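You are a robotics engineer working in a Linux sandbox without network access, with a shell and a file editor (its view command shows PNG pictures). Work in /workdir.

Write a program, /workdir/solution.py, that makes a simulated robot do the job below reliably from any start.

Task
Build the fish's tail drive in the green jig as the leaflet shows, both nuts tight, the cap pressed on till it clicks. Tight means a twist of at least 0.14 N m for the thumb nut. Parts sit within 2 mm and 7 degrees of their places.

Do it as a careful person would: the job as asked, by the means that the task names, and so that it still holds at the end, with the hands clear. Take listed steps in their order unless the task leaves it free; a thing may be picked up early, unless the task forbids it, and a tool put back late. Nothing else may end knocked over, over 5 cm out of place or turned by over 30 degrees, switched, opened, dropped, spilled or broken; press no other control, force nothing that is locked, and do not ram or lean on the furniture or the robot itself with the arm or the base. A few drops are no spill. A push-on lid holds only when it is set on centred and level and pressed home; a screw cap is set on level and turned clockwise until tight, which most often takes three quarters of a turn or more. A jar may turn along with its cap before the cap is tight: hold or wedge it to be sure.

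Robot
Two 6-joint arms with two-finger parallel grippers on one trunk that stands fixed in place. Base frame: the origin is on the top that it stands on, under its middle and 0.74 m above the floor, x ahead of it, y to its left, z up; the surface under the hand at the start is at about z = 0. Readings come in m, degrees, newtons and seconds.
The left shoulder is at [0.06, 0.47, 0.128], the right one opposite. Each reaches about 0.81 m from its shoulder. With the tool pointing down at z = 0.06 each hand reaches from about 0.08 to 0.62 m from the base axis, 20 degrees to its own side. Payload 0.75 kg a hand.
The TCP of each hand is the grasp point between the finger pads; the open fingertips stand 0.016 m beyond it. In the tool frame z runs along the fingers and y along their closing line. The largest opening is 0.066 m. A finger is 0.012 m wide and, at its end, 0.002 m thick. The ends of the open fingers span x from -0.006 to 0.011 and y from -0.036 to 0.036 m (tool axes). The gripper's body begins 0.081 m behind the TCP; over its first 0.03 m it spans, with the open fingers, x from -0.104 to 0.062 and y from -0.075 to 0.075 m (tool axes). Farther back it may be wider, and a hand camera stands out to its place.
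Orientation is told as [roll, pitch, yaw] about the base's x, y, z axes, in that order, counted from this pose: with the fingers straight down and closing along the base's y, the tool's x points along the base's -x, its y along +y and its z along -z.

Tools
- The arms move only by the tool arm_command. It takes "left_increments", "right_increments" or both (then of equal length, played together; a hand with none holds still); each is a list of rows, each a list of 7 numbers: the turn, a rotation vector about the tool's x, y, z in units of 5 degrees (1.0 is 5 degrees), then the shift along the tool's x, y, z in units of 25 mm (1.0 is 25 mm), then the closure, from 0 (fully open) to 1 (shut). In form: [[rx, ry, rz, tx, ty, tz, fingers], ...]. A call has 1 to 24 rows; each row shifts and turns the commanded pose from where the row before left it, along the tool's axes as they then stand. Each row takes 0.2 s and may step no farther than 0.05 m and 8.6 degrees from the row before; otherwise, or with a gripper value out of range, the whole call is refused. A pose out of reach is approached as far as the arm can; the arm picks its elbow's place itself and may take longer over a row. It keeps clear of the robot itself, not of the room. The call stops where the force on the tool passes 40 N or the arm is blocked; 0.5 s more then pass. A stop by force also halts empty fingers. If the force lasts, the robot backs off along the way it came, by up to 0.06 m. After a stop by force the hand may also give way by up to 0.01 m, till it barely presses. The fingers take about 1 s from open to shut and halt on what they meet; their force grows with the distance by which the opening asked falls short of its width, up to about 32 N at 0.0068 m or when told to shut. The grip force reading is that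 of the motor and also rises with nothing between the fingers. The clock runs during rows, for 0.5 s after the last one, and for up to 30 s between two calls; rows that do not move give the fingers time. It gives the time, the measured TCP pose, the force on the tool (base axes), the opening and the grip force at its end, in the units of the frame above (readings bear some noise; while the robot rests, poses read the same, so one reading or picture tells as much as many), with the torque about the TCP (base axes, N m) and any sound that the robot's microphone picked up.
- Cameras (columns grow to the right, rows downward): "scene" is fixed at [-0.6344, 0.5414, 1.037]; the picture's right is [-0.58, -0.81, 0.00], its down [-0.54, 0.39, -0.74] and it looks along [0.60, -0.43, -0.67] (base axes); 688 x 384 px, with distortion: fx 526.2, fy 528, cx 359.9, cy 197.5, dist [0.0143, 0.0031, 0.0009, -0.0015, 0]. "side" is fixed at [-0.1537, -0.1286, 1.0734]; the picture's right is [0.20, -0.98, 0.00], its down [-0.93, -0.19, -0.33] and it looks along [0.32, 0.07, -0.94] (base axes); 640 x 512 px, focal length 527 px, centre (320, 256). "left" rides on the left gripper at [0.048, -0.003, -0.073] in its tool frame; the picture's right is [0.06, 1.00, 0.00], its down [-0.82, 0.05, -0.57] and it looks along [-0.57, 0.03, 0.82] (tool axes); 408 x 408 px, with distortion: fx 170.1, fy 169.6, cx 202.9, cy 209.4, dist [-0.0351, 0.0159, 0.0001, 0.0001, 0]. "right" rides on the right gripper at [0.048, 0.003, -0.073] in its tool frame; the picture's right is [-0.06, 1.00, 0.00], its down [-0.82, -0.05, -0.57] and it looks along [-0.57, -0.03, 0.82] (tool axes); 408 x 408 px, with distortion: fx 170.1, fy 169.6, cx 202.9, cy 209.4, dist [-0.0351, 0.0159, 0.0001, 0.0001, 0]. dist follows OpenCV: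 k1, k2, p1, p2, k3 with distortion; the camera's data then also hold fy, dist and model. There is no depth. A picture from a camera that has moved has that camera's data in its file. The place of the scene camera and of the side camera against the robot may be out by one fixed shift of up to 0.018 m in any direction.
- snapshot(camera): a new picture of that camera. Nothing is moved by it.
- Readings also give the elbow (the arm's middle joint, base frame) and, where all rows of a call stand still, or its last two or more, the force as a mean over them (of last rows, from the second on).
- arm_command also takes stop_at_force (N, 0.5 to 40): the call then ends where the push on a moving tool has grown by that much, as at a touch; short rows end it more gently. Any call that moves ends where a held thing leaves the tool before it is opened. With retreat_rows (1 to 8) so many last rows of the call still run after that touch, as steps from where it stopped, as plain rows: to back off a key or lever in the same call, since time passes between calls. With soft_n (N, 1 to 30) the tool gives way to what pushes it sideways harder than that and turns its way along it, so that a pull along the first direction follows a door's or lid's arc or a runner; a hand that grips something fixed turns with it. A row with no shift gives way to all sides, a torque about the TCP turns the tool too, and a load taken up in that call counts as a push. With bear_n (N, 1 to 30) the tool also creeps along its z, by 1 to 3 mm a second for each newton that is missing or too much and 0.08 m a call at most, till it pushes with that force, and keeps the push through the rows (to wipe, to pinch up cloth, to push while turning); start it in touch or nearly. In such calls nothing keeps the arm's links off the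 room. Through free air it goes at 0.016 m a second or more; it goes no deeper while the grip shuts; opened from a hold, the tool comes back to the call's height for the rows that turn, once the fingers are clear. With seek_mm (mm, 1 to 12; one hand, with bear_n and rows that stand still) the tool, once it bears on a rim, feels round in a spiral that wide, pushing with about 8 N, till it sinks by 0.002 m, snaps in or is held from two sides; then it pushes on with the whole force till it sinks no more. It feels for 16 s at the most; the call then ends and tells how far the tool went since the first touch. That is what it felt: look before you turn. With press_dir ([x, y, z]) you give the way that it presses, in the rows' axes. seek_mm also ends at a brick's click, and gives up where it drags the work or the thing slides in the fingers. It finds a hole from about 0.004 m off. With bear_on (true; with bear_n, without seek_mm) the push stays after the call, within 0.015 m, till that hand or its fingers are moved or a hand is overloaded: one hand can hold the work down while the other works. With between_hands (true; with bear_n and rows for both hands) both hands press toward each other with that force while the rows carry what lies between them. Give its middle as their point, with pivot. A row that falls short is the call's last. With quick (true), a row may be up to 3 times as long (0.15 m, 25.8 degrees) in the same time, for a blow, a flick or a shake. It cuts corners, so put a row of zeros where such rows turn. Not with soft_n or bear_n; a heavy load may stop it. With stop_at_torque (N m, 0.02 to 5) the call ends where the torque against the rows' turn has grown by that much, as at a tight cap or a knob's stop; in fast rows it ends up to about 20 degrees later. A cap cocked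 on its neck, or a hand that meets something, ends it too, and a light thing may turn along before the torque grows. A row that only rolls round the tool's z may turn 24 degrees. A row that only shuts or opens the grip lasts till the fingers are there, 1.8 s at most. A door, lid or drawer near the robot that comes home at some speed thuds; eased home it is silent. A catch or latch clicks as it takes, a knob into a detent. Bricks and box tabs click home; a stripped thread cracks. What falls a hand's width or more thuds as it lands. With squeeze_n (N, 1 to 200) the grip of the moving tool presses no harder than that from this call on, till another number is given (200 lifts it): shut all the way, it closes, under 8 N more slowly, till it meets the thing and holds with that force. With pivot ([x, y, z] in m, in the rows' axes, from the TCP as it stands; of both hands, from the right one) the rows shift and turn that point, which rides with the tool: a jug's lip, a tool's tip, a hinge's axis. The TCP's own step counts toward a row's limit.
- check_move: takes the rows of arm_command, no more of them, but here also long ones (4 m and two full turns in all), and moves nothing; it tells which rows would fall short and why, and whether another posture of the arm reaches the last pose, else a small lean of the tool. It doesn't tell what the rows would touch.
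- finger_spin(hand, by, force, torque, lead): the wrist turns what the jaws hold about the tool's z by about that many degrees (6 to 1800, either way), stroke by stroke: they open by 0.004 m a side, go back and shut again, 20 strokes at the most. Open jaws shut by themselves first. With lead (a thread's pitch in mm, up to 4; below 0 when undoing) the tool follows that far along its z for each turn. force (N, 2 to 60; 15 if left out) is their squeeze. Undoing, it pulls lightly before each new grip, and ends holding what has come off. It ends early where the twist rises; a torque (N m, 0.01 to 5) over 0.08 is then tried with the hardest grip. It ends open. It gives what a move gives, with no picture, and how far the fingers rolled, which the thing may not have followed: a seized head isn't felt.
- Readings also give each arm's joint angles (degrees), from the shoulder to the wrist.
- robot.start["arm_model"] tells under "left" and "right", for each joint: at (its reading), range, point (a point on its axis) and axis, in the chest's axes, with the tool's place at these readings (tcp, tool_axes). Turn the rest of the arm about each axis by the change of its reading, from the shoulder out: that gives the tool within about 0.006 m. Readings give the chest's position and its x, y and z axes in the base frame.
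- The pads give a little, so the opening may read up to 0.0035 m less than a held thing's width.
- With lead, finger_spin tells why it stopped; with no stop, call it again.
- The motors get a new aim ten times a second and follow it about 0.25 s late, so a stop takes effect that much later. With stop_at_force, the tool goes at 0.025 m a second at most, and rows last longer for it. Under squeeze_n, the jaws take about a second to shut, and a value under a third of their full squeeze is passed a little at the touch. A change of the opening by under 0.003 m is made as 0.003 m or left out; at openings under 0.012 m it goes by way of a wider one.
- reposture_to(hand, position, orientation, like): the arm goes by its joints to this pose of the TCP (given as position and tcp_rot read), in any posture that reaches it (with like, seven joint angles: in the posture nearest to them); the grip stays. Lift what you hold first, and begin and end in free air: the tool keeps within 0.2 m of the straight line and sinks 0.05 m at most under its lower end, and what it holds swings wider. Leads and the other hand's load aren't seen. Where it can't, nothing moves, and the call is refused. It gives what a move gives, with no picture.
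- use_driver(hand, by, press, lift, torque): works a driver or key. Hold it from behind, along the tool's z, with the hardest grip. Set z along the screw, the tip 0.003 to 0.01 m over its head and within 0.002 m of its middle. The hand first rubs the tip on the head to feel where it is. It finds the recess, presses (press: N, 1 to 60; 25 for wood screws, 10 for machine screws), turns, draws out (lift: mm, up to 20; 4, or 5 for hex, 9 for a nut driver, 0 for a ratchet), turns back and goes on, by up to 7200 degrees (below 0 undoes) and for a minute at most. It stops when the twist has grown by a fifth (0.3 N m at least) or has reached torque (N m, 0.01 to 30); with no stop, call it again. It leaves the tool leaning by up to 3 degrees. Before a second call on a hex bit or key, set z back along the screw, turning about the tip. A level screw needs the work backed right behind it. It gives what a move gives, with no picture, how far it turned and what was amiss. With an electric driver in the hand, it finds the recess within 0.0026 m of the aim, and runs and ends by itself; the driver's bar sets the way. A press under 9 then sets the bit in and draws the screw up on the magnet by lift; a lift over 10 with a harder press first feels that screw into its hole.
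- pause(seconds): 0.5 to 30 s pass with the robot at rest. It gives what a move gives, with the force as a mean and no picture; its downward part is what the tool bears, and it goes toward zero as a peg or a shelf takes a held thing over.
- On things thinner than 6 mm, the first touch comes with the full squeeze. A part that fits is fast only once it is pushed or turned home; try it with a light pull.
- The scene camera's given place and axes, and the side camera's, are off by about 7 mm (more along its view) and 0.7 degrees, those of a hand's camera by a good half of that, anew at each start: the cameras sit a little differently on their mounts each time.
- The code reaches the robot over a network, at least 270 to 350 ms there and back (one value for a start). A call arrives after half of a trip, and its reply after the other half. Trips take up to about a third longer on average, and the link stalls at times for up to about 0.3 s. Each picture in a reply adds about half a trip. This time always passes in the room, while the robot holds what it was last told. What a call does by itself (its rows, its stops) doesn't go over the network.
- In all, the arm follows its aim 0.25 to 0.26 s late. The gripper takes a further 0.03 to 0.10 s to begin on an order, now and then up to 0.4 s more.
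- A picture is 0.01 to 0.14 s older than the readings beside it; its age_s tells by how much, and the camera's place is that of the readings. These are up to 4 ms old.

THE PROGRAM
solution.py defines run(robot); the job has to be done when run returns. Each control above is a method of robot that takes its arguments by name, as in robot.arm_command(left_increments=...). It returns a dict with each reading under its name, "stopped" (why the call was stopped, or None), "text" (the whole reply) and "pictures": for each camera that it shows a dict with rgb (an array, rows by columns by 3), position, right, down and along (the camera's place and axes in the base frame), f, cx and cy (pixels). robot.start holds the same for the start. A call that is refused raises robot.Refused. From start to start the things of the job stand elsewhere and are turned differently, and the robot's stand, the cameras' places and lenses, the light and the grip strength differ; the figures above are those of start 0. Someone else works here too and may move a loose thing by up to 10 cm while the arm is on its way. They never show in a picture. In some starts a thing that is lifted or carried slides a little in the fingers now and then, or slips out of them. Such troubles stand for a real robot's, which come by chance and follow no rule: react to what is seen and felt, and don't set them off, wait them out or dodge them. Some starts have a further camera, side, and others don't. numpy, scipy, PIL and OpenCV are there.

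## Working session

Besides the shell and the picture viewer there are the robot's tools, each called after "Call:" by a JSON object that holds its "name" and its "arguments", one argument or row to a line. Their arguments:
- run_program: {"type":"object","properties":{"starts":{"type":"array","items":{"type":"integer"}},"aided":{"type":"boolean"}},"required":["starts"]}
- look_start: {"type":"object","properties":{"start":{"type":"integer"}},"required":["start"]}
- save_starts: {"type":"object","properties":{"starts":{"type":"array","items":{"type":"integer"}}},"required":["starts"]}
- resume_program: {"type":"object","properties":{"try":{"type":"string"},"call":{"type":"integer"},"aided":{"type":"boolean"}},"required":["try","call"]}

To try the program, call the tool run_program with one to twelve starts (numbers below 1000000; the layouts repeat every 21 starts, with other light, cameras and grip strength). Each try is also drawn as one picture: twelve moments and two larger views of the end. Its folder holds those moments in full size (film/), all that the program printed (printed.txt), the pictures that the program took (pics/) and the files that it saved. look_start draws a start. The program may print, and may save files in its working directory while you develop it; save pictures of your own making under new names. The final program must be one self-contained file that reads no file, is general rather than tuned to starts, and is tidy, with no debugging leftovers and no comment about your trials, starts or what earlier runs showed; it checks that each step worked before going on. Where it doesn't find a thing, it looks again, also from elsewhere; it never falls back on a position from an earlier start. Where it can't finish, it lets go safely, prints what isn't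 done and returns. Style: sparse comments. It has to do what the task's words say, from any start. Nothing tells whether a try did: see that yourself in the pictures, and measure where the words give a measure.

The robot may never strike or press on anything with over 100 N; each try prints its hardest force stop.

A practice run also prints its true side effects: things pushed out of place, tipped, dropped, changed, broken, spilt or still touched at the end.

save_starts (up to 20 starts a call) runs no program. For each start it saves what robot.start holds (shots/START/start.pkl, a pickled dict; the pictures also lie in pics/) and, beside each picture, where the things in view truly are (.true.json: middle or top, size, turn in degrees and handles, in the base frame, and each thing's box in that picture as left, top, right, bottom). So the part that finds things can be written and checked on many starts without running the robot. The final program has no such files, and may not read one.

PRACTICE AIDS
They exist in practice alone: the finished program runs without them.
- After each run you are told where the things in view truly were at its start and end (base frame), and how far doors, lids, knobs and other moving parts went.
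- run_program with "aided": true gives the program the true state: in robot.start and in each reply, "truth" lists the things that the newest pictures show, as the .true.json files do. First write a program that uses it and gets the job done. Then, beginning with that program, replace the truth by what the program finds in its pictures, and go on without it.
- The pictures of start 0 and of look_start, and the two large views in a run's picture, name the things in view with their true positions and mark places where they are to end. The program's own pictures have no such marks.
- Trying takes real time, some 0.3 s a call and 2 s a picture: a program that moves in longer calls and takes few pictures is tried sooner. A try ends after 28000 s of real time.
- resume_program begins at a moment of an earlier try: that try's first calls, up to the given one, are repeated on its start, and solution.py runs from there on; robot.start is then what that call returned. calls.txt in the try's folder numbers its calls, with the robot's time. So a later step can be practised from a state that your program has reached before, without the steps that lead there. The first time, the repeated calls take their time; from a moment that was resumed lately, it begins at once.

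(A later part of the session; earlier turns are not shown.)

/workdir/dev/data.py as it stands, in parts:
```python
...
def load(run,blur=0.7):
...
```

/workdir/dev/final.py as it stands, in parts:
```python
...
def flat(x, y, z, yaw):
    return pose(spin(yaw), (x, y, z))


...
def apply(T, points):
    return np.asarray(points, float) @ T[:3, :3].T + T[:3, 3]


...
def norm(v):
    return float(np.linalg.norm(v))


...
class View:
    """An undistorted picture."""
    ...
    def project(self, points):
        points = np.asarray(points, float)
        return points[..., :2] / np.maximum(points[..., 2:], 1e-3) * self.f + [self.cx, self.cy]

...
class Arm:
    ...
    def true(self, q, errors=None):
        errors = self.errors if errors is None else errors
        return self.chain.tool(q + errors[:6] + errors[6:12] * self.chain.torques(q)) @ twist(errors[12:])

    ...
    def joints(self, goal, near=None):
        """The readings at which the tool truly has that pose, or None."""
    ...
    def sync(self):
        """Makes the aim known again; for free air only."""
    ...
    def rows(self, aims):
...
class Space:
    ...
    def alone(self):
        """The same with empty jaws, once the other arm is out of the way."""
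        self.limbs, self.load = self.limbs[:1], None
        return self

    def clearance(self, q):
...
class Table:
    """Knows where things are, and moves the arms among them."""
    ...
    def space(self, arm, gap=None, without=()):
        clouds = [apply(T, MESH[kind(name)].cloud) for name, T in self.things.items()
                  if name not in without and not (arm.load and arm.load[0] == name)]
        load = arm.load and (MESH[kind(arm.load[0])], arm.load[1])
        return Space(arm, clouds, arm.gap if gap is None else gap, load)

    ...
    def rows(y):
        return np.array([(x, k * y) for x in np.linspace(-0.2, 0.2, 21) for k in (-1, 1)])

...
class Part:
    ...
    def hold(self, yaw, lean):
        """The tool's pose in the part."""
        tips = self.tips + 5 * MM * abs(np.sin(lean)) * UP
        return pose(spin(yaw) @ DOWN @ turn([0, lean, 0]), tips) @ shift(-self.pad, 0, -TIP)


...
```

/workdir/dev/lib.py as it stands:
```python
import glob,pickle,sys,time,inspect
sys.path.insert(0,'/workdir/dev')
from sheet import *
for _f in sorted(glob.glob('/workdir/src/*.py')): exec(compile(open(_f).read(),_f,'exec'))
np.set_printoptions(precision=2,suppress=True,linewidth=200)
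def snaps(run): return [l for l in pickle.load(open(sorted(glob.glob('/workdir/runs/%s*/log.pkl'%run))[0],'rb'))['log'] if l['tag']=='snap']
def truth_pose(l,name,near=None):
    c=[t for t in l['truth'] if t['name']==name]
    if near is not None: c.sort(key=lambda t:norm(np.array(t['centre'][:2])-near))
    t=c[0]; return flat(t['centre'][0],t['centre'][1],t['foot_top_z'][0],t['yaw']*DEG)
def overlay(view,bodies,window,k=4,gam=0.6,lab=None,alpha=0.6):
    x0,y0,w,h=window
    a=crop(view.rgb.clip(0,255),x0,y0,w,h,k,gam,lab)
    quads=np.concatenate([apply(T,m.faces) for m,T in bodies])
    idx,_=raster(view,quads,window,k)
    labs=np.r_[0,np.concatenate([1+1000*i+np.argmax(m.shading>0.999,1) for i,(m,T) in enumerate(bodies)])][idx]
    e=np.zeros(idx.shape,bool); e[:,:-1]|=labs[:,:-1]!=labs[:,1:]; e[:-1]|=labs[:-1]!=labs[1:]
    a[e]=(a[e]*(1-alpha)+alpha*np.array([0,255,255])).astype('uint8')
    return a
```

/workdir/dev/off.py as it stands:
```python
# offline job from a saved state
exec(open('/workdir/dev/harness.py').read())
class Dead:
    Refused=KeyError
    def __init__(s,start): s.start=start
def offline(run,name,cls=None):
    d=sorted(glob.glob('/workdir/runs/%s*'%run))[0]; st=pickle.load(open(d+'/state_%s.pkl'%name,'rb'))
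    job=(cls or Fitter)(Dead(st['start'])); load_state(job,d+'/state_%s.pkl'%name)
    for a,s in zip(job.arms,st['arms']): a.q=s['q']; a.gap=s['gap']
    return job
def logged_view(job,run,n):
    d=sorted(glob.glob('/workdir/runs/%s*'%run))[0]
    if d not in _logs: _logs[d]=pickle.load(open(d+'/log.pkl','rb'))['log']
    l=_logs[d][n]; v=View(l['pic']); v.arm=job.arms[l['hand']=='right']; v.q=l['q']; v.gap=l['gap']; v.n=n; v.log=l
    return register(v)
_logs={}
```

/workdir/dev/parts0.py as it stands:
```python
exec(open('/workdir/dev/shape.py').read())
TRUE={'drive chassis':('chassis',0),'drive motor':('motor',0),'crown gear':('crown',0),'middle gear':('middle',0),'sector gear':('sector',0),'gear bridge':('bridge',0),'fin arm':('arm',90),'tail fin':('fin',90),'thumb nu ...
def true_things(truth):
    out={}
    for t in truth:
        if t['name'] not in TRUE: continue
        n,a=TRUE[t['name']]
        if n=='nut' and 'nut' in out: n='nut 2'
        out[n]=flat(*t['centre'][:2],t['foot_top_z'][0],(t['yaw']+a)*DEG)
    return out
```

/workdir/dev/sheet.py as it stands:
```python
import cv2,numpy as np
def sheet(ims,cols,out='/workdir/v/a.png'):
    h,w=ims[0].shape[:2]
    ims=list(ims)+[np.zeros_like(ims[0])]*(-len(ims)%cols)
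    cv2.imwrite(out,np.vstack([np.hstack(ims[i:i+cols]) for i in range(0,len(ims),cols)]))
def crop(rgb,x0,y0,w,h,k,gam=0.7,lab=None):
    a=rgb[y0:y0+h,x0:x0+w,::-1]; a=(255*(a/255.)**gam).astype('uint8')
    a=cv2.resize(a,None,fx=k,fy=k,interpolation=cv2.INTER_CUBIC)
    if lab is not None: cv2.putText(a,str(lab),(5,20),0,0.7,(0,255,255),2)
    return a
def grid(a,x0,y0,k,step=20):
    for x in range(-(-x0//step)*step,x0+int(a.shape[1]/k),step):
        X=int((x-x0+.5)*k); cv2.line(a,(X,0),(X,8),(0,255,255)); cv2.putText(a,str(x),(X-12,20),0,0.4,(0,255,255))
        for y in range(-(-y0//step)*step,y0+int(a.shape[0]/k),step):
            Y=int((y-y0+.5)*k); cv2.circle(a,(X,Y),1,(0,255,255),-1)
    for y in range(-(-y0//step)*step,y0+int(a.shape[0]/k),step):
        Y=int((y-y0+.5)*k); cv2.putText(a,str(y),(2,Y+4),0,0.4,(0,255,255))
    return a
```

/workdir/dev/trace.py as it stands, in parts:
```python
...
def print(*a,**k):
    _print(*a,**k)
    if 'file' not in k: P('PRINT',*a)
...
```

View /workdir/v/a.jpg

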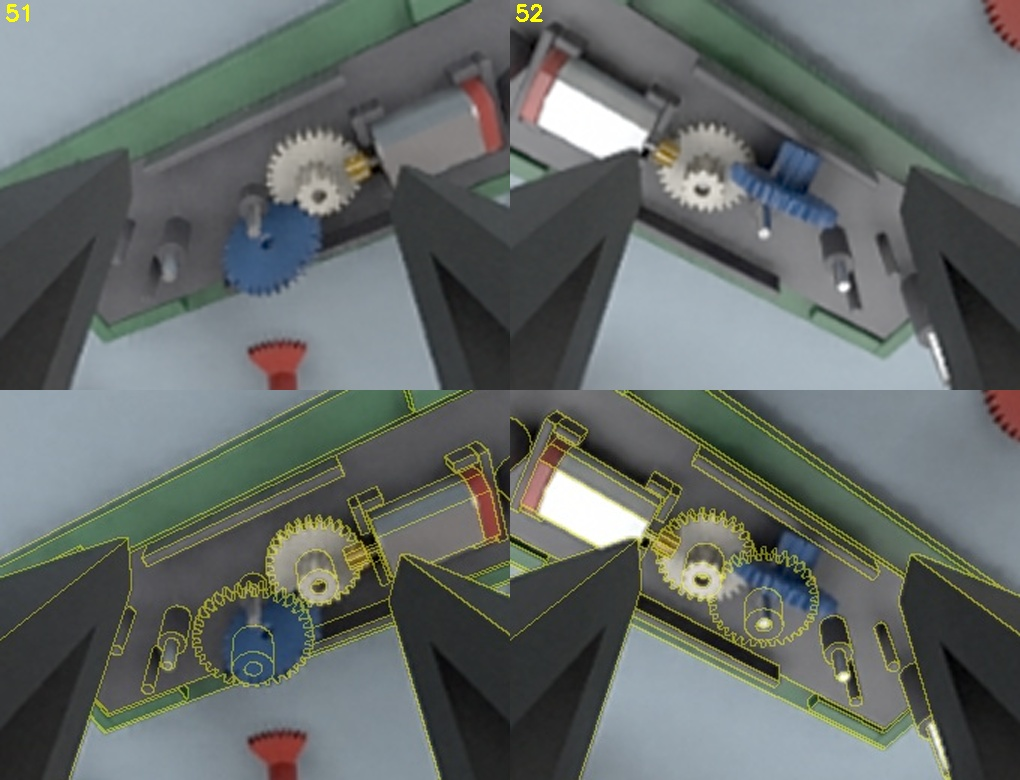

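```bash
cd /workdir; export OMP_NUM_THREADS=1 OPENBLAS_NUM_THREADS=1; cat src/e_search.py; cat > dev/seekbias.py <<'E'
exec(open('/workdir/dev/off.py').read())
import re,os
np.set_printoptions(precision=1,suppress=True,linewidth=200)
for d in sorted(glob.glob('runs/05[2-9]*')):
    if not os.path.exists(d+'/trace.txt') or not os.path.exists(d+'/state_stock.pkl') or not os.path.exists(d+'/log.pkl'): continue
    tr=open(d+'/trace.txt').read()
    calls=[(int(m.group(1)),m.group(2)) for m in re.finditer(r'\[(\d+)\]\s+SEEK (.*)',tr)]
    if not calls: continue
    try: job=offline(d[5:],'stock')
    except Exception as e: print(d,e); continue
    M=pickle.load(open(d+'/log.pkl','rb'))['moves']
    for c,t in calls:
        pre=[m for m in M if m['call']<c][-1]; arm=job.arms[pre['hand']=='right']; post=[m for m in M if m['call']>c][:7]
        z=lambda q:arm.true(q)[2,3]*1e3
        print(d[5:],c,t[30:50],'sag %.1f'%(z(pre['q']+arm.lag(pre['q'],0))-z(pre['q'])),'sank %.1f'%(z(pre['q'])-z(post[0]['q0'])),'bias',' '.join('%d:%.1f%s'%(m['call']-c,z(m['q'])-z(m['aims'][-1]-arm.lag(m['aims'][-1],0)),'^' if z(m['q'])-z(m['q0'])>7 else '') for m in post))
E
python dev/seekbias.py
```

```text
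# ---------------------------------------------------------------- search by colour

# Limits of warmth, greenness and lightness against the table; each rises over its first and falls over its last pair.
PAINTS = {
    'green': ((-0.3, -0.2, 0.25, 0.4), (0.08, 0.2, 8, 9), (-9, -8, 8, 9)),
    'grey': ((0.04, 0.1, 0.26, 0.36), (-0.14, -0.1, 0.02, 0.05), (-2.4, -2.0, -0.15, 0.0)),
    'white': ((0.1, 0.2, 0.4, 0.5), (-0.08, -0.05, 0.06, 0.09), (-0.9, -0.45, 8, 9)),
    'steel': ((0.02, 0.08, 0.35, 0.5), (-0.14, -0.1, 0.04, 0.08), (-1.6, -1.2, 8, 9)),
    'red': ((0.2, 0.45, 8, 9), (-9, -8, -0.22, -0.1), (-9, -8, 8, 9)),
    'blue': ((-9, -8, -0.35, -0.12), (-9, -8, 0.03, 0.08), (-9, -8, 8, 9)),
    'brass': ((0.25, 0.55, 8, 9), (0.06, 0.14, 8, 9), (-9, -8, 8, 9)),
    'wood': ((0.3, 0.5, 1.0, 1.25), (-0.07, -0.02, 0.09, 0.14), (-9, -8, 8, 9)),
    'table': ((-0.16, -0.08, 0.07, 0.12), (-0.08, -0.04, 0.04, 0.08), (-1.1, -0.7, 8, 9)),
    'orange': ((0.65, 0.95, 8, 9), (-0.3, -0.22, 8, 9), (-9, -8, 8, 9)),
}
GLOSSY = ('steel', 'brass', 'orange')


def tones(rgb):
    r, g, b = np.moveaxis(np.log(np.maximum(rgb, 0) + 8), -1, 0)
    return np.stack([r - b, g - (r + b) / 2, g], -1)


def table_tone(views):
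    """The commonest pale tone on the working area."""
    samples = []
    for view in views:
        v, u = np.mgrid[4:view.h:4, 4:view.w:4].reshape(2, -1)
        rays = np.c_[(u - view.cx) / view.f, (v - view.cy) / view.f, np.ones(len(u))] @ view.pose[:3, :3].T
        spot = view.pose[:3, 3] - rays * view.pose[2, 3] / np.minimum(rays[:, 2:], -1e-3)
        tone = tones(smooth(view.rgb, 1.5)[v, u])
        samples.append(tone[(np.abs(spot[:, 0] - 0.18) < 0.18) & (np.abs(spot[:, 1]) < 0.42)
                            & (tone[:, 2] > 4.1) & (tone[:, 0] < 0.12) & (np.abs(tone[:, 1] - 0.03) < 0.08)])
    samples = np.concatenate(samples)
    middle = np.median(samples, 0)
    for _ in range(3):
        middle = np.median(samples[np.abs(samples[:, 0] - middle[0]) < 0.04], 0)
    return middle


def paint_map(view, paint):
    if paint not in view.maps:
        tone = tones(smooth(view.rgb, 0.6)) - view.table
        found = np.prod([np.interp(tone[..., i], limits, (0, 1, 1, 0)) for i, limits in enumerate(PAINTS[paint])], 0)
        if paint in GLOSSY:
            found = np.maximum(found, (view.rgb[..., 0] > 238) & (tone[..., 2] > 0.2))
        view.maps[paint] = found.astype(np.float32)
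    return view.maps[paint]


class Plan:
    """A view turned to look straight down, so that a level at the given height is true to scale."""

    def __init__(self, view, centre, height, reach, step):
        self.step, self.height, self.size = step, height, int(2 * reach / step) + 1
        self.corner = np.array([centre[0] - reach, centre[1] + reach])
        eye = view.pose[:3, 3]
        self.camera = inv(pose(np.diag([1.0, -1.0, -1.0]), eye))
        self.f = (eye[2] - height) / step
        self.cx, self.cy = (eye[0] - self.corner[0]) / step, (self.corner[1] - eye[1]) / step
        v, u = np.mgrid[:self.size, :self.size]
        local = apply(inv(view.pose), self.place(u, v))
        self.lookup = np.where(local[..., 2:] > 0.01, view.project(local), -9).clip(-9, 9999).astype(np.float32)
        self.view, self.maps = view, {}
        self.valid = self.warp(view.free)

    def place(self, u, v):
        return np.stack([self.corner[0] + u * self.step, self.corner[1] - v * self.step, 0 * u + self.height], -1)

    def warp(self, image):
        return cv2.remap(image, self.lookup, None, cv2.INTER_LINEAR)

    def paint(self, paint):
        if paint not in self.maps:
            self.maps[paint] = self.warp(paint_map(self.view, paint) * self.view.free)
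        return self.maps[paint]

    def score(self, mesh, T, reach):
        """Best likeness of the mesh's coloured outline when slid by up to reach, and the pose there."""
        local = apply(self.camera @ T, mesh.points)
        uv = local[:, :2] / np.maximum(local[:, 2:], 0.02) * self.f + [self.cx, self.cy]
        n = int(reach / self.step) + 1
        (x0, y0), (x1, y1) = np.maximum(uv.min(0) - 4, n).astype(int), np.minimum(uv.max(0) + 5, self.size - n).astype(int)
        if min(x1 - x0, y1 - y0) < 4:
            return -1.0, T
        index, _ = raster(self, apply(self.camera @ T, mesh.faces), (x0, y0, x1 - x0, y1 - y0), 1)
        cut = np.s_[y0 - n:y1 + n, x0 - n:x1 + n]
        total = weights = 0
        for paint in np.unique(mesh.paints):
            inside = np.r_[False, mesh.paints == paint][index].astype(np.float32)
            if paint not in PAINTS or inside.sum() < 3:
                continue
            around = cv2.dilate(inside, np.ones((7, 7), np.uint8)) - inside
            (a, seen_a), (b, seen_b) = ([cv2.matchTemplate(image[cut], mask, cv2.TM_CCORR) / (mask.sum() + 1e-3)
                                         for image in (self.paint(paint), self.valid)] for mask in (inside, around))
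            weight = inside.sum() ** 0.25
            total = total + weight * (a / np.maximum(seen_a, 0.7) - b / np.maximum(seen_b, 0.3))
            weights += weight
        if not weights:
            return -1.0, T
        _, best, _, (u, v) = cv2.minMaxLoc(total / weights)
        return best, shift((u - n) * self.step, (n - v) * self.step) @ T


def search(view, mesh, guess, reach, sweep):
    """Slides the mesh within reach and turns it within the sweep; gives (score, pose) of its best few places."""
    size = norm(mesh.high[:2] - mesh.low[:2])
    step = max(size / 70, 0.6 * norm(view.pose[:3, 3] - guess[:3, 3]) / view.f)
    points = apply(guess, mesh.points)
    height = np.median(points[:, 2]) if size < 0.06 else points[:, 2].min() + 0.005
    eye = view.pose[:3, 3]
    shadow = eye + (points - eye) * (eye[2] - height) / np.maximum(eye[2] - points[:, 2:], 0.03)
    span = min(np.linalg.norm(shadow[:, :2] - guess[:2, 3], axis=1).max() * 1.3, 0.35)
    plan = Plan(view, guess[:2, 3], height, span + 2 * reach + 8 * step, step)
    count = int(np.ceil(sweep / (12 * DEG)))
    turns = (np.arange(count) - (count - 1) / 2) * sweep / count if count else [0.0]
    tried = sorted((plan.score(mesh, guess @ flat(0, 0, 0, a), reach) for a in turns), key=lambda t: -t[0])
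    found = []
    for score, T in tried:
        if len(found) < 2 and all(abs(wrap(yaw_of(T) - yaw_of(other))) > 40 * DEG for _, other in found):
            for angle in (6 * DEG, 3 * DEG, 1.5 * DEG) if count else (0.0,):
                score, T = max((plan.score(mesh, T @ flat(0, 0, 0, a), 4 * step) for a in {0.0, angle, -angle}),
                               key=lambda t: t[0])
            found.append((score, T))
    return sorted(found, key=lambda t: -t[0])


def painted(view, meshes):
    """The view reduced to the meshes' paints; fits to it converge from far off."""
    plain = copy.copy(view)
    plain.rgb = np.zeros_like(view.rgb)
    for i, paint in enumerate(sorted({p for mesh in meshes for p in mesh.paints.tolist()} & set(PAINTS))):
        plain.rgb[..., i % 3] += 100 * paint_map(view, paint) * view.free
    return plain
052_start149 118 it sank and bears ag sag 13.1 sank 9.9 bias 1:5.3 3:7.9 5:6.7 7:8.0 8:7.8 9:9.7^ 12:0.3
052_start149 197  sag 13.9 sank 11.5 bias 1:0.7 3:0.7 4:-14.4^ 7:0.0^ 8:-7.3^ 9:0.6^ 10:0.6
055_start168 226 it sank and bears ag sag 13.9 sank 11.7 bias 1:1.5 3:2.6 4:6.8^ 6:0.2 7:-2.3 8:2.7 10:0.9^
055_start173 108 it sank and bears ag sag 9.3 sank 11.6 bias 1:6.1 3:4.8 5:5.7 6:6.0^ 8:0.0 9:-0.5 10:0.9
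055_start177 112 it sank and bears ag sag 8.8 sank 9.1 bias 1:4.2 3:5.2 5:5.4 6:6.1^ 8:0.1 9:-1.1^ 10:1.7^
055_start177 278  sag 15.4 sank 7.1 bias 1:0.0 3:0.1 4:-12.5^ 6:-2.5^ 7:1.4 8:-2.0^ 10:2.8^
055_start180 435  sag 10.3 sank 0.9 bias 1:4.0 3:3.3 5:3.5 6:-12.4^ 8:-1.7^ 9:-0.9 10:-1.4
057_start206 182  sag 13.6 sank 8.6 bias 1:0.5 3:-0.1 4:-6.9^ 6:0.8^ 7:0.2 8:-2.2 9:0.4
059_start223 177 it sank and bears ag sag 13.6 sank 8.5 bias 1:3.0 3:8.7 5:8.3 7:10.1 9:10.5 10:9.0^ 12:0.2
059_start224 226 it sank and bears ag sag 14.4 sank 5.7 bias 1:5.6 3:12.3 5:11.6 7:11.7 9:11.0^ 12:-0.8 13:-0.8
059_start230 217  it sank and bears a sag 12.1 sank 8.9 bias 1:7.1 3:7.3 5:10.1 7:8.2 9:7.1^ 12:-0.3 13:-0.2
```

```bash
cd /workdir; export OMP_NUM_THREADS=1 OPENBLAS_NUM_THREADS=1; grep -n "install motor" -A34 runs/059_start217/trace.txt | grep -v "OFFER\|NOT ENT\|WIGGLE" | head -30 | cut -c1-200; echo; awk '/install motor/,/STATE motor/' runs/059_start217/trace.txt | grep -v "OFFER\|NOT ENT\|WIGGLE\|offset" | tail -24 | cut -c1-200
```

```text
36:[123] ==== install motor t=328 cpu 55 mem 367
37-[123] plan motor cost 0.4 left yaw 0 lean 0
38-[128]  loose motor pic 35 share 0.62 moved [ 0.   0.3 -0.3  0.   0.  -0.1] [154.9 197.9  -0.3] yaw -60.1 tilt 0.0 TRUTH [162. 193.] yaw -61 tilt 0 z [ 0. 15.]
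39-[132]  loose motor pic 36 share 0.46 moved [ 0.3 -0.  -0.   0.   0.  -0.1] [155.  197.6  -0.3] yaw -60.3 tilt 0.0 TRUTH [162. 193.] yaw -61 tilt 0 z [ 0. 15.]
40-[136]  held motor pic 37 share 0.60 change [ 0.1  0.1  0.2 -0.1 -0.2  0.6  0.6] gap 18.5 TRUTH [161. 193.] yaw -61 tilt 0 z [25. 40.]
42-[140]  works motor pic 38 shares [0.63 0.7  0.81] tool [-1.4 -0.2  0.5  0.1 -0.   0. ] first [-0.1 -0.  -0.   0.2  0.6 -0.2 -0.9] off [ 0.9 -0.3 15.3 -0.1  0.2 -0.4]
43-[141]    offset [ 1.8 13.2] xy [ 0.4 -1.8] F [-0.1 -4.   1.1]
44-[143]    offset [ 1.6 10.4] xy [ 0.6 -1.5] F [ 0.8 -8.1 -0.2]
45-[145]    offset [ 2.3 10.4] xy [0.7 2.2] F [ 0.6 -0.6 -1.7]
46-[147]  works motor pic 39 shares [0.59 0.69 0.81] tool [-1.1 -0.4  0.6  0.1  0.2 -0. ] first [ 0.1  0.   0.2  0.2  0.2 -0.1 -1.3] off [ 0.3  0.   7.8  0.1  0.6 -0.3]
47-[147]    offset [0.3 7.9] xy [ 0.  -0.3] F [ 1.8 -1.6  1.2]
49-[149]  works motor pic 40 shares [0.58 0.7  0.77] tool [-1.3 -0.3  0.6  0.   0.2 -0. ] first [ 0.1  0.   0.2  0.2 -0.  -0.1 -1.3] off [0.4 0.2 5.9 0.3 0.1 0.1]
50-[149]    offset [0.5 6. ] xy [ 0.2 -0.4] F [ 1.  -3.3  0. ]
53-[151]  works motor pic 41 shares [0.56 0.69 0.8 ] tool [-1.5 -0.3  0.4  0.1  0.1 -0. ] first [-0.3  0.  -0.2  0.   0.6 -0.1 -1.1] off [-0.6 -0.1 15.1  0.1  1.1 -0. ]
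54-[152]    offset [ 1.6 11.4] xy [-0.1 -1.6] F [  2.4 -10.2   0.2]
55-[154]    offset [ 0.8 12.5] xy [-0.4  0.7] F [-1.3  5.  -2.6]
56-[156]    offset [ 0.3 11.3] xy [ 0.1 -0.3] F [-0.9  2.2 -1.4]
57-[158]  works motor pic 42 shares [0.57 0.71 0.77] tool [-1.7 -0.6  0.5  0.1  0.1 -0. ] first [ 0.1  0.   0.1  0.2 -0.2  0.  -1.2] off [ 1.4 -0.   8.   0.1 -0.3 -0. ]
58-[158]    offset [1.4 8. ] xy [-0.  -1.4] F [-0.1 -4.8  0.4]
60-[160]  works motor pic 43 shares [0.58 0.71 0.78] tool [-1.4 -0.4  0.5  0.1  0.2 -0.1] first [-0.   0.   0.   0.2  0.  -0.  -1.2] off [ 0.7  0.2  8.   0.3 -0.2 -0.1]
61-[160]    offset [0.7 8.1] xy [ 0.2 -0.7] F [ 0.4  1.3 -0.7]
64-[162]  works motor pic 44 shares [0.57 0.69 0.78] tool [-1.5 -0.3  0.4  0.1  0.2 -0.1] first [-0.1  0.  -0.   0.1  0.3 -0.  -0.8] off [-0.4  0.2 15.2  0.4  0.4 -0.2]
65-[163]    offset [ 1.3 11.5] xy [-0.7  1.1] F [-0.8  3.1 -0.4]
66-[165]    offset [ 0.6 10.2] xy [-0.2 -0.5] F [ 1.2 -3.  -2.3]
67-[167]  works motor pic 45 shares [0.59 0.68 0.77] tool [-1.2 -0.4  0.5 -0.   0.2  0. ] first [ 0.   0.   0.1  0.1 -0.4  0.1 -1. ] off [ 2.3  0.2  8.   0.3 -0.6  0. ]
68-[167]    offset [2.3 8.2] xy [ 0.2 -2.3] F [-0.3  3.6  0.1]
70-[169]  works motor pic 46 shares [0.59 0.69 0.76] tool [-1.3 -0.2  0.5  0.2  0.2 -0. ] first [ 0.   0.   0.1  0.  -0.3 -0.1 -0.9] off [ 2.   0.4  8.2 -0.3 -0.4 -0.1]
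--
138:[237] ==== install motor t=603 cpu 101 mem 367
139-[237] plan motor cost 0.5 left yaw 0 lean -8

[230]   PUT BACK
[236] PRINT the motor does not go into its seat; trying again
[237] ==== install motor t=603 cpu 101 mem 367
[237] plan motor cost 0.5 left yaw 0 lean -8
[241]  loose motor pic 65 share 0.63 moved [-0.6  0.9 -0.2  0.   0.   0.1] [155.5 198.6  -0.6] yaw -60.1 tilt 0.0 TRUTH [163. 194.] yaw -61 tilt 0 z [ 0. 15.]
[245]  loose motor pic 66 share 0.62 moved [ 0.1  0.2  0.4  0.   0.  -0.3] [155.8 198.6  -0.2] yaw -60.4 tilt 0.0 TRUTH [163. 194.] yaw -61 tilt 0 z [ 0. 15.]
[249]  held motor pic 67 share 0.73 change [ 0.   0.  -0.  -0.   0.1  0.   1. ] gap 18.5 TRUTH [163. 195.] yaw -60 tilt 0 z [24. 40.]
[253]  works motor pic 68 shares [0.64 0.7  0.84] tool [-1.6 -0.7  0.2 -0.3  0.1  0.1] first [-0.2 -0.  -0.2  0.1  1.3  0.1 -0.5] off [-1.4 -0.7 16.2  0.2  1.5 -0.1]
[258]  works motor pic 69 shares [0.64 0.69 0.78] tool [-1.2 -0.6  0.6 -0.1  0.2  0. ] first [-0.2  0.1 -0.1  0.1  0.6  0.  -1.5] off [ 1.4  0.6  7.9  0.1  0.4 -0. ]
[260]  works motor pic 70 shares [0.68 0.68 0.78] tool [-1.  -0.3  0.5 -0.1  0.2  0. ] first [-0.1  0.   0.   0.1  0.  -0.1 -1.5] off [ 1.6 -0.4  7.9  0.1 -0.3 -0.4]
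[262]  works motor pic 71 shares [0.62 0.68 0.81] tool [-1.4 -0.4  0.2 -0.   0.2  0.1] first [-0.   0.   0.   0.1 -0.  -0.1 -1.3] off [ 0.9 -1.2 14.2 -0.  -0.  -0.6]
[265]  works motor pic 72 shares [0.64 0.69 0.75] tool [-1.3 -0.6  0.5 -0.1  0.2  0.1] first [-0.1  0.  -0.1  0.1 -0.3  0.  -1.6] off [ 1.3  0.2  7.7  0.3 -0.7  0.1]
[267]  works motor pic 73 shares [0.62 0.7  0.75] tool [-1.4 -0.5  0.5 -0.1  0.2  0. ] first [ 0.   0.   0.1  0.1 -0.1 -0.  -1.3] off [ 1.5  0.4  7.9  0.2 -0.6 -0. ]
[269]  works motor pic 74 shares [0.64 0.71 0.8 ] tool [-1.3 -0.3  0.4 -0.1  0.2  0. ] first [ 0.   0.   0.1  0.1  0.  -0.1 -1.2] off [ 0.3  1.  13.6 -0.  -0.3 -0.3]
[274]  works motor pic 75 shares [0.55 0.7  0.78] tool [-1.3 -0.7  0.5 -0.1  0.2  0. ] first [ 0.1 -0.   0.1  0.1 -1.1  0.2 -1.3] off [ 1.7  0.3  7.8  0.1 -1.4  0.3]
[276]  works motor pic 76 shares [0.58 0.7  0.78] tool [-1.1 -0.1  0.5  0.1  0.1 -0.1] first [ 0.   0.   0.1  0.2 -0.   0.  -1.3] off [ 2.9  0.2  8.3  0.  -0.3  0.2]
[278]  works motor pic 77 shares [0.57 0.68 0.78] tool [-1.3 -0.1  0.4  0.2  0.  -0. ] first [-0.1 -0.  -0.  -0.   0.3 -0.1 -1.1] off [ 1.8 -0.1 14.5 -0.1  0.1  0.3]
[281]  works motor pic 78 shares [0.6  0.67 0.73] tool [-1.3 -0.3  0.5  0.3  0.2 -0.1] first [ 0.   0.   0.   0.1 -1.   0.1 -1.7] off [-1.5 -1.4  4.  -0.4 -0.6  0.1]
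[283]  works motor pic 79 shares [0.62 0.65 0.73] tool [-1.3 -0.3  0.8  0.2  0.1  0. ] first [ 0.2  0.1  0.3  0.3 -1.   0.1 -1.5] off [-0.9 -0.3  1.5  0.5 -1.3  0.2]
[285]  works motor pic 80 shares [0.66 0.69 0.74] tool [-1.3 -0.3  0.4  0.1  0.1 -0. ] first [-0.   0.   0.   0.2 -0.2  0.1 -1.3] off [-0.7  0.3  1.3 -0.  -0.2  0.8]
[293]  seated motor pic 81 shares [0.64 0.84 0.75] tool [-0.2 -1.3 -0.3  0.1  0.4  0. ] off [-0.  -0.4  2.2  0.6  0.3  0.6] TRUTH [166.  -9.] yaw -90 tilt 0 z [14. 29.]
[300]  seated motor pic 82 shares [0.73 0.73 0.77] tool [-0.   0.9  0.8 -0.2 -0.   0.1] off [-0.1 -0.   0.2 -1.5  0.5  1.2] TRUTH [166.  -9.] yaw -90 tilt 0 z [14. 29.]
[300]  CHECK motor 0.0 TRUTH [166.  -9.] yaw -90 tilt 0 z [14. 29.]
[300] STATE motor call 300 t=747
```

```bash
cd /workdir; awk '/install motor/,/STATE motor/' runs/059_start220/trace.txt | grep -v "NOT ENT\|WIGGLE\|offset" | cut -c1-200
```

```text
[121] ==== install motor t=332 cpu 56 mem 378
[121] plan motor cost 0.6 right yaw 180 lean 0
[126]    ?? MOVED motor [304. -40.   8.] [370.  24.   8.] tilt 0
[127]  loose motor NOT SEEN pic 36 TRUTH [370.  24.] yaw -43 tilt 0 z [ 0. 15.]
[127]  HUNT motor
[132]  HUNTED motor [372.2  22.8   0. ] yaw -45.0 tilt 0.0 TRUTH [370.  24.] yaw -43 tilt 0 z [ 0. 15.]
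[132] plan motor cost 1.1 left yaw 0 lean -16
[138]  loose motor pic 39 share 0.67 moved [-0.   0.4 -0.1  0.   0.   2.3] [372.5  23.1  -0.1] yaw -42.7 tilt 0.0 TRUTH [370.  24.] yaw -43 tilt 0 z [ 0. 15.]
[142]  loose motor pic 40 share 0.57 moved [-0.7 -0.  -0.3  0.   0.  -0.3] [371.9  23.6  -0.3] yaw -42.9 tilt 0.0 TRUTH [370.  24.] yaw -43 tilt 0 z [ 0. 15.]
[146]  held motor pic 41 share 0.56 change [-0.4 -0.  -0.6  0.1  1.2 -0.3 -0.3] gap 18.6 TRUTH [369.  24.] yaw -42 tilt 0 z [23. 39.]
[149]   OFFER [0. 0.]
[150]  works motor pic 42 shares [0.47 0.58 0.53] tool [ 0.4 -0.1 -0.2 -0.1 -0.  -0.2] first [ 0.1  0.   0.1  0.1 -0.8  0.1 -0.2] off [-0.6 -0.7 19.1  0.3 -0.8  0. ]
[157]  works motor pic 43 shares [0.67 0.57 0.51] tool [ 0.1  0.3 -0.3 -0.1 -0.1 -0.2] first [-0.   0.   0.   0.   0.7  0.1 -0. ] off [ 2.4  0.4  8.1 -0.1  0.1 -0.2]
[159]  works motor pic 44 shares [0.68 0.55 0.49] tool [-0.   0.1 -0.3 -0.1 -0.  -0.1] first [ 0.   0.  -0.   0.1 -0.5  0.1  0. ] off [ 1.6  2.5  8.   0.2 -0.9  0.4]
[160]   OFFER [0. 0.]
[161]  works motor pic 45 shares [0.55 0.57 0.59] tool [ 0.1  0.2 -0.2 -0.1 -0.1 -0.2] first [-0.  -0.  -0.  -0.  -0.1 -0.1 -0.1] off [ 1.9  2.  15.5  0.1 -1.   0.2]
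[164]  works motor pic 46 shares [0.69 0.57 0.52] tool [-0.1  0.2 -0.2 -0.  -0.  -0.2] first [ 0.   0.   0.1  0.1  0.4  0.  -0. ] off [ 2.7  0.5  8.2 -0.1  0.1 -0.2]
[166]  works motor pic 47 shares [0.69 0.56 0.5 ] tool [-0.1  0.1 -0.3 -0.1 -0.1 -0.1] first [-0.  -0.  -0.   0.1  0.1  0.   0. ] off [ 2.3  0.6  8.1  0.2 -0.4 -0.1]
[167]   OFFER [1. 0.]
[168]  works motor pic 48 shares [0.49 0.59 0.58] tool [-0.1  0.1 -0.3 -0.1 -0.2 -0.2] first [ 0.  -0.  -0.1 -0.  -0.8  0.  -0.1] off [ 3.4 -0.  17.8  0.3 -1.3 -0.1]
[171]  works motor pic 49 shares [0.69 0.57 0.55] tool [-0.   0.2 -0.2 -0.  -0.1 -0.2] first [0.1 0.  0.1 0.1 0.3 0.  0.1] off [ 3.3  0.5  8.1 -0.  -0.1 -0. ]
[173]  works motor pic 50 shares [0.71 0.54 0.56] tool [ 0.1  0.3 -0.1  0.  -0.1 -0.3] first [ 0.  -0.   0.  -0.  -0.1 -0.   0.3] off [ 3.7  1.   8.   0.2 -0.6 -0.2]
[174]   OFFER [-1.  0.]
[175]  works motor pic 51 shares [0.5  0.56 0.63] tool [ 0.2  0.3 -0.2  0.  -0.2 -0.2] first [-0.   0.1 -0.1  0.2 -0.4  0.  -0.4] off [ 3.8  0.8 16.   0.5 -0.6 -0.3]
[178]  works motor pic 52 shares [0.64 0.56 0.52] tool [ 0.1  0.2 -0.1 -0.1 -0.1 -0.2] first [0.  0.  0.1 0.  0.3 0.1 0. ] off [ 0.5  0.4  5.7 -0.2  0.2  0.3]
[180]  works motor pic 53 shares [0.59 0.54 0.49] tool [-0.   0.1 -0.2 -0.2 -0.1 -0.2] first [-0.  -0.   0.  -0.1  0.7  0.1  0.3] off [ 0.5  0.1  0.1 -0.1  0.8  0.1]
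[188]  seated motor pic 54 shares [0.6  0.75 0.65] tool [-0.1 -0.2 -0.2  0.1  0.1 -0.1] off [ 0.1 -0.3  1.5  0.7 -0.  -0.3] TRUTH [165.  40.] yaw -90 tilt 0 z [14. 29.]
[188]  CHECK motor 0.0 TRUTH [165.  40.] yaw -90 tilt 0 z [14. 29.]
[188] STATE motor call 188 t=502
```

```bash
cd /workdir; awk '/install motor/,/PUT BACK/' runs/059_start217/trace.txt | grep "OFFER\|works" | sed 's/shares.*first/ /' | head -36 | cut -c1-150 | awk '{ if ($2=="OFFER") printf "\n%s ", $0; else { sub(/.*off /,""); printf " %s", $0 } }'; echo; awk '/install arm/,/STATE arm/' runs/059_start223/trace.txt | grep "OFFER\|works" | sed 's/shares.*first/ /' | cut -c1-150 | awk '{ if ($2=="OFFER") printf "\n%s ", $0; else { sub(/.*off /,""); printf " %s", $0 } }'; echo;  awk '/install chassis/,/STATE chassis/' runs/059_start224/trace.txt | grep "OFFER\|works" | sed 's/shares.*first/ /' | cut -c1-150 | awk '{ if ($2=="OFFER") printf "\n%s ", $0; else { sub(/.*off /,""); printf " %s", $0 } }'
```

```text
[139]   OFFER [0. 0.]  [ 0.9 -0.3 15.3 -0.1  0.2 -0.4] [ 0.3  0.   7.8  0.1  0.6 -0.3] [0.4 0.2 5.9 0.3 0.1 0.1]
[150]   OFFER [0. 0.]  [-0.6 -0.1 15.1  0.1  1.1 -0. ] [ 1.4 -0.   8.   0.1 -0.3 -0. ] [ 0.7  0.2  8.   0.3 -0.2 -0.1]
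[161]   OFFER [1. 0.]  [-0.4  0.2 15.2  0.4  0.4 -0.2] [ 2.3  0.2  8.   0.3 -0.6  0. ] [ 2.   0.4  8.2 -0.3 -0.4 -0.1]
[170]   OFFER [-1.  0.]  [ 1.6  0.4 14.6 -0.2  0.2 -0.2] [ 1.4  0.4  8.2 -0.1 -0.3  0.1] [ 1.   1.   8.4 -0.  -0.   0. ]
[181]   OFFER [0. 0.]  [ 1.7  1.5 16.9  0.3  0.3  0.1] [ 0.7  0.5  8.3 -0.2 -0.2 -0.1] [ 0.9  0.7  7.5 -0.1 -2.9  0.1]
[192]   OFFER [0. 1.]  [-0.4  0.4 12.7 -0.1 -3.3 -0.1] [ 1.2  1.8  8.1 -0.1 -0.3  0. ] [ 1.8  1.2  8.1 -0.3 -0.6 -0.1]
[203]   OFFER [ 0. -1.]  [ 3.9  1.8 15.4 -0.3 -0.6  0.2] [ 1.3 -1.   8.4  0.1 -0.5 -0.2] [ 1.1 -1.8  8.8 -0.1  0.2 -0. ]
[214]   OFFER [2. 0.]  [ 1.3 -1.5 15.3  0.2  0.3 -0. ] [ 2.3 -0.1  8.5 -0.1 -0.4 -0.2] [ 3.2 -0.3  8.6 -0.2 -0.5 -0.2]
[223]   OFFER [-2.  0.]  [ 2.  -0.7 15.  -0.3 -0.2  0. ] [-1.3 -0.2  8.2 -0.2 -0.4 -0. ] [-1.6 -0.3  8.1 -0.  -0.2  0. ]

[604]   OFFER [0. 0.]  [-2.7  0.8 23.7  0.2 -0.9 -0.1]
[611]   OFFER [0. 0.]  [-0.7 -2.2 23.4  0.2  0.3  1.4]
[620]   OFFER [1. 0.]  [ 1.   3.1 23.9  0.5  0.2  3.1]
[629]   OFFER [-1.  0.]  [ 0.6 -0.2 21.5  0.3 -0.7 -0.1] [-0.7  0.1  0.2 -0.1  0.1  0.4]

[74]   OFFER [0. 0.]  [-0.2  1.2 14.3 -0.1  0.6  0.3] [ 0.9  0.   3.3 -0.8 -1.4  0.1] [ 1.1 -0.4  3.6  0.1 -1.8 -0.1]
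[81]   OFFER [0. 0.]  [ 1.8 -0.3 14.4  0.9 -1.8 -0. ] [ 0.8  0.1  3.6 -1.1 -0.7  0.1] [-0.3 -0.2  2.3  0.   0.2 -0.1] [-0.4 -0.3  1.3  0.1  0.4 -0.1] [ 0.7 -0.   0.8 -0.1  0.3  0. ]
```

```bash
cd /workdir; ls runs | grep -E "start(15|36|120|162|183)$"; ls runs/*start120 | head -30; python - <<'E'
import json,glob
for s in (15,36):
    seen={}
    for f in glob.glob('shots/%d/pics/*.true.json'%s):
        d=json.load(open(f))
        for t in (d if isinstance(d,list) else d.get('things',[])):
            if 'fin' in t['name'] and 'arm' not in t['name']: seen[t['name']]={k:v for k,v in t.items() if k not in('box',)}
    print(s,seen)
E
```

```text
008_start15
048_start120
calls.txt
film
film.png
log.pkl
pics
printed.txt
solution.py
state_survey.pkl
15 {'tail fin': {'name': 'tail fin', 'centre': [0.314, -0.432, 0.017], 'size': [0.012, 0.2, 0.165], 'yaw': 28.0, 'tilt': 88, 'foot_top_z': [-0.011, 0.045]}, 'fin stand': {'name': 'fin stand', 'centre': [0.317, -0.355, 0.012], 'size': [0.11, 0.06, 0.024], 'yaw': -50.0, 'tilt': 0, 'foot_top_z': [0.0, 0.024]}}
36 {'tail fin': {'name': 'tail fin', 'centre': [0.314, -0.432, 0.017], 'size': [0.012, 0.2, 0.165], 'yaw': 28.0, 'tilt': 88, 'foot_top_z': [-0.011, 0.045]}, 'fin stand': {'name': 'fin stand', 'centre': [0.317, -0.355, 0.012], 'size': [0.11, 0.06, 0.024], 'yaw': -50.0, 'tilt': 0, 'foot_top_z': [0.0, 0.024]}}
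```

```bash
cd /workdir; export OMP_NUM_THREADS=1 OPENBLAS_NUM_THREADS=1; python - <<'E'
exec(open('dev/lib.py').read())
import pickle
L=pickle.load(open('runs/048_start120/log.pkl','rb'))['log']
out=[]
for n,l in enumerate(L):
    v=View(l['pic']); p=apply(inv(v.given),[0.314,-0.42,0.01]); uv=v.project(p)
    if p[2]>0 and 40<uv[0]<370 and 40<uv[1]<300: out.append((norm(p),n,uv))
out.sort(); print(out)
ims=[]
for d,n,uv in out[:2]:
    x0,y0=np.clip(uv-110,0,188).astype(int); ims.append(crop(View(L[n]['pic']).rgb.clip(0,255),x0,y0,220,220,2.5,0.7,n))
cv2.imwrite('v/a.jpg',np.hstack(ims))
E
```

```text
[(0.3199265384428117, 0, array([140.07, 109.56])), (0.32640418195850374, 1, array([126.74, 104.78])), (0.446203216035026, 5, array([ 82.03, 204.23])), (0.6512674489025229, 10, array([283.65, 285.92]))]
```

View /workdir/v/a.jpg

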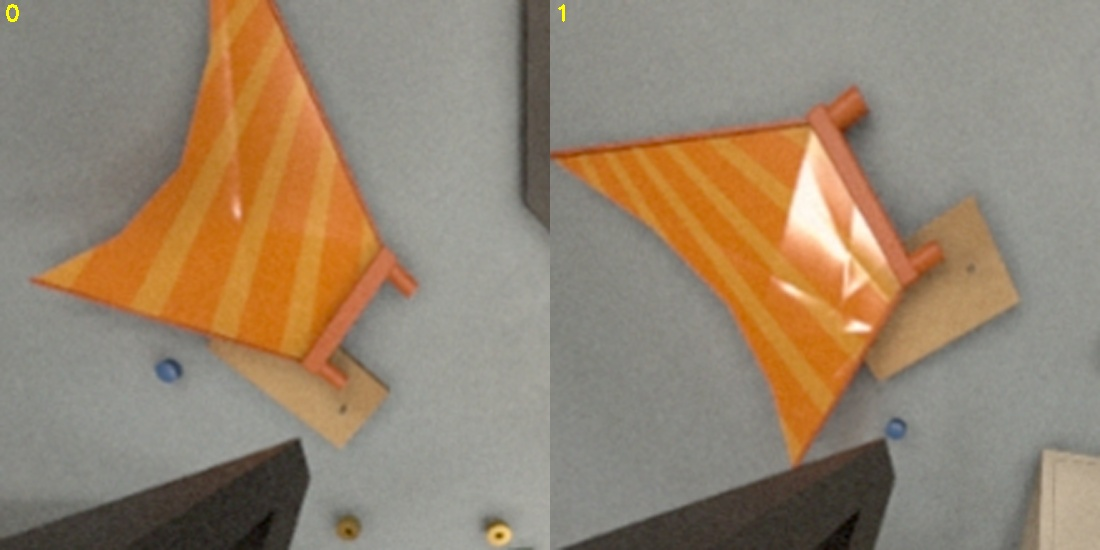

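```bash
cd /workdir; cat > solution.py <<'E'
exec(open('/workdir/dev/harness.py').read())
def run(robot):
    job=Table(robot); arm=job.arms[0]; arm.sync()
    t=[t for t in robot.start['truth'] if t['name']=='drive motor'][0]
    T=flat(*t['centre'][:2],0,t['yaw']*DEG); part=PARTS['motor']; sp=job.space(arm,.04).alone()
    for yaw in (0,90,180,270):
        s=''
        for lean in (-48,-40,-32,-24,-16,-8,0,8,16,24,32,40,48):
            G=T@part.hold(yaw*DEG,lean*DEG); q=arm.joints(G)
            if q is None: s+=' %d:-'%lean; continue
            text=robot.check_move(left_increments=arm.rows(np.linspace(arm.q,q,5)[1:]))['text']
            low=min(apply(G,np.array(np.meshgrid(*np.array(b).reshape(2,3).T)).reshape(3,-1).T*MM)[:,2].min() for b in HAND)
            s+=' %d:%s(%.0f,%.0f)'%(lean,'no' if 'row 4:' in text else 'ok?' if 'short' in text else 'OK',sp.clearance(q)*1e3,low*1e3)
        print(yaw,s)
E
```

```text
(no output)
```

Call:
{"name": "run_program", "arguments": {
  "starts": [216],
  "aided": true
}}

```text
start 216: the program ran to its end; ended at 17 s after 43 calls; force stops 0; side effects: none; picture: runs/061_start216/film.png
truly, at the start (base frame, m): drive chassis middle [0.279, 0.104, 0.024], turned -50.0 degrees; drive motor middle [0.197, 0.405, 0.008], turned -97.0 degrees; crown gear middle [0.27, 0.239, 0.008], turned 151.0 degrees; middle gear middle [0.1, 0.183, 0.008], turned -54.0 degrees; sector gear middle [0.275, -0.021, 0.017], turned 50.0 degrees; gear bridge middle [0.093, -0.124, 0.015], turned -69.0 degrees; fin arm middle [0.101, -0.297, 0.011], turned 6.0 degrees; tail fin middle [0.21, -0.261, 0.095], turned 7.0 degrees; thumb nut middle [0.018, -0.16, 0.008], turned -25.0 degrees; thumb nut middle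 [0.058, -0.284, 0.008], turned -6.0 degrees; shaft cap middle [0.267, -0.136, 0.007], turned -153.0 degrees; leaflet middle [0.494, 0.012, 0.133], turned -98.0 degrees; fin stand middle [0.21, -0.261, 0.012], turned -83.0 degrees; bridge rest middle [0.094, -0.126, 0.006], turned -69.0 degrees
truly, at the end (base frame, m): drive chassis middle [0.279, 0.104, 0.024], turned -50.0 degrees; drive motor middle [0.197, 0.405, 0.008], turned -97.0 degrees; crown gear middle [0.27, 0.239, 0.008], turned 151.0 degrees; middle gear middle [0.1, 0.183, 0.008], turned -54.0 degrees; sector gear middle [0.275, -0.021, 0.017], turned 50.0 degrees; gear bridge middle [0.093, -0.124, 0.015], turned -69.0 degrees; fin arm middle [0.101, -0.297, 0.011], turned 6.0 degrees; tail fin middle [0.21, -0.261, 0.095], turned 7.0 degrees; thumb nut middle [0.018, -0.16, 0.008], turned -25.0 degrees; thumb nut middle [0.058, -0.284, 0.008], turned -6.0 degrees; shaft cap middle [0.267, -0.136, 0.007], turned -153.0 degrees; leaflet middle [0.494, 0.012, 0.133], turned -98.0 degrees; fin stand middle [0.21, -0.261, 0.012], turned -83.0 degrees; bridge rest middle [0.094, -0.126, 0.006], turned -69.0 degrees
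0  -48:no(0,14) -40:no(0,28) -32:no(0,40) -24:no(0,52) -16:no(0,63) -8:no(0,72) 0:no(1,81) 8:no(6,84) 16:no(9,78) 24:no(10,59) 32:no(12,39) 40:no(12,18) 48:no(13,-2)
90  -48:- -40:- -32:- -24:no(0,52) -16:no(1,63) -8:no(7,72) 0:OK(20,81) 8:OK(28,84) 16:OK(30,78) 24:OK(30,59) 32:OK(30,39) 40:OK(31,18) 48:OK(31,-2)
180  -48:no(12,14) -40:no(12,28) -32:no(11,40) -24:no(9,52) -16:no(7,63) -8:no(2,72) 0:no(1,81) 8:no(0,84) 16:no(0,78) 24:no(0,59) 32:no(0,39) 40:no(0,18) 48:no(0,-2)
270  -48:- -40:- -32:- -24:- -16:OK(3,63) -8:OK(0,72) 0:no(0,81) 8:no(0,84) 16:no(0,78) 24:no(0,59) 32:- 40:- 48:-
```

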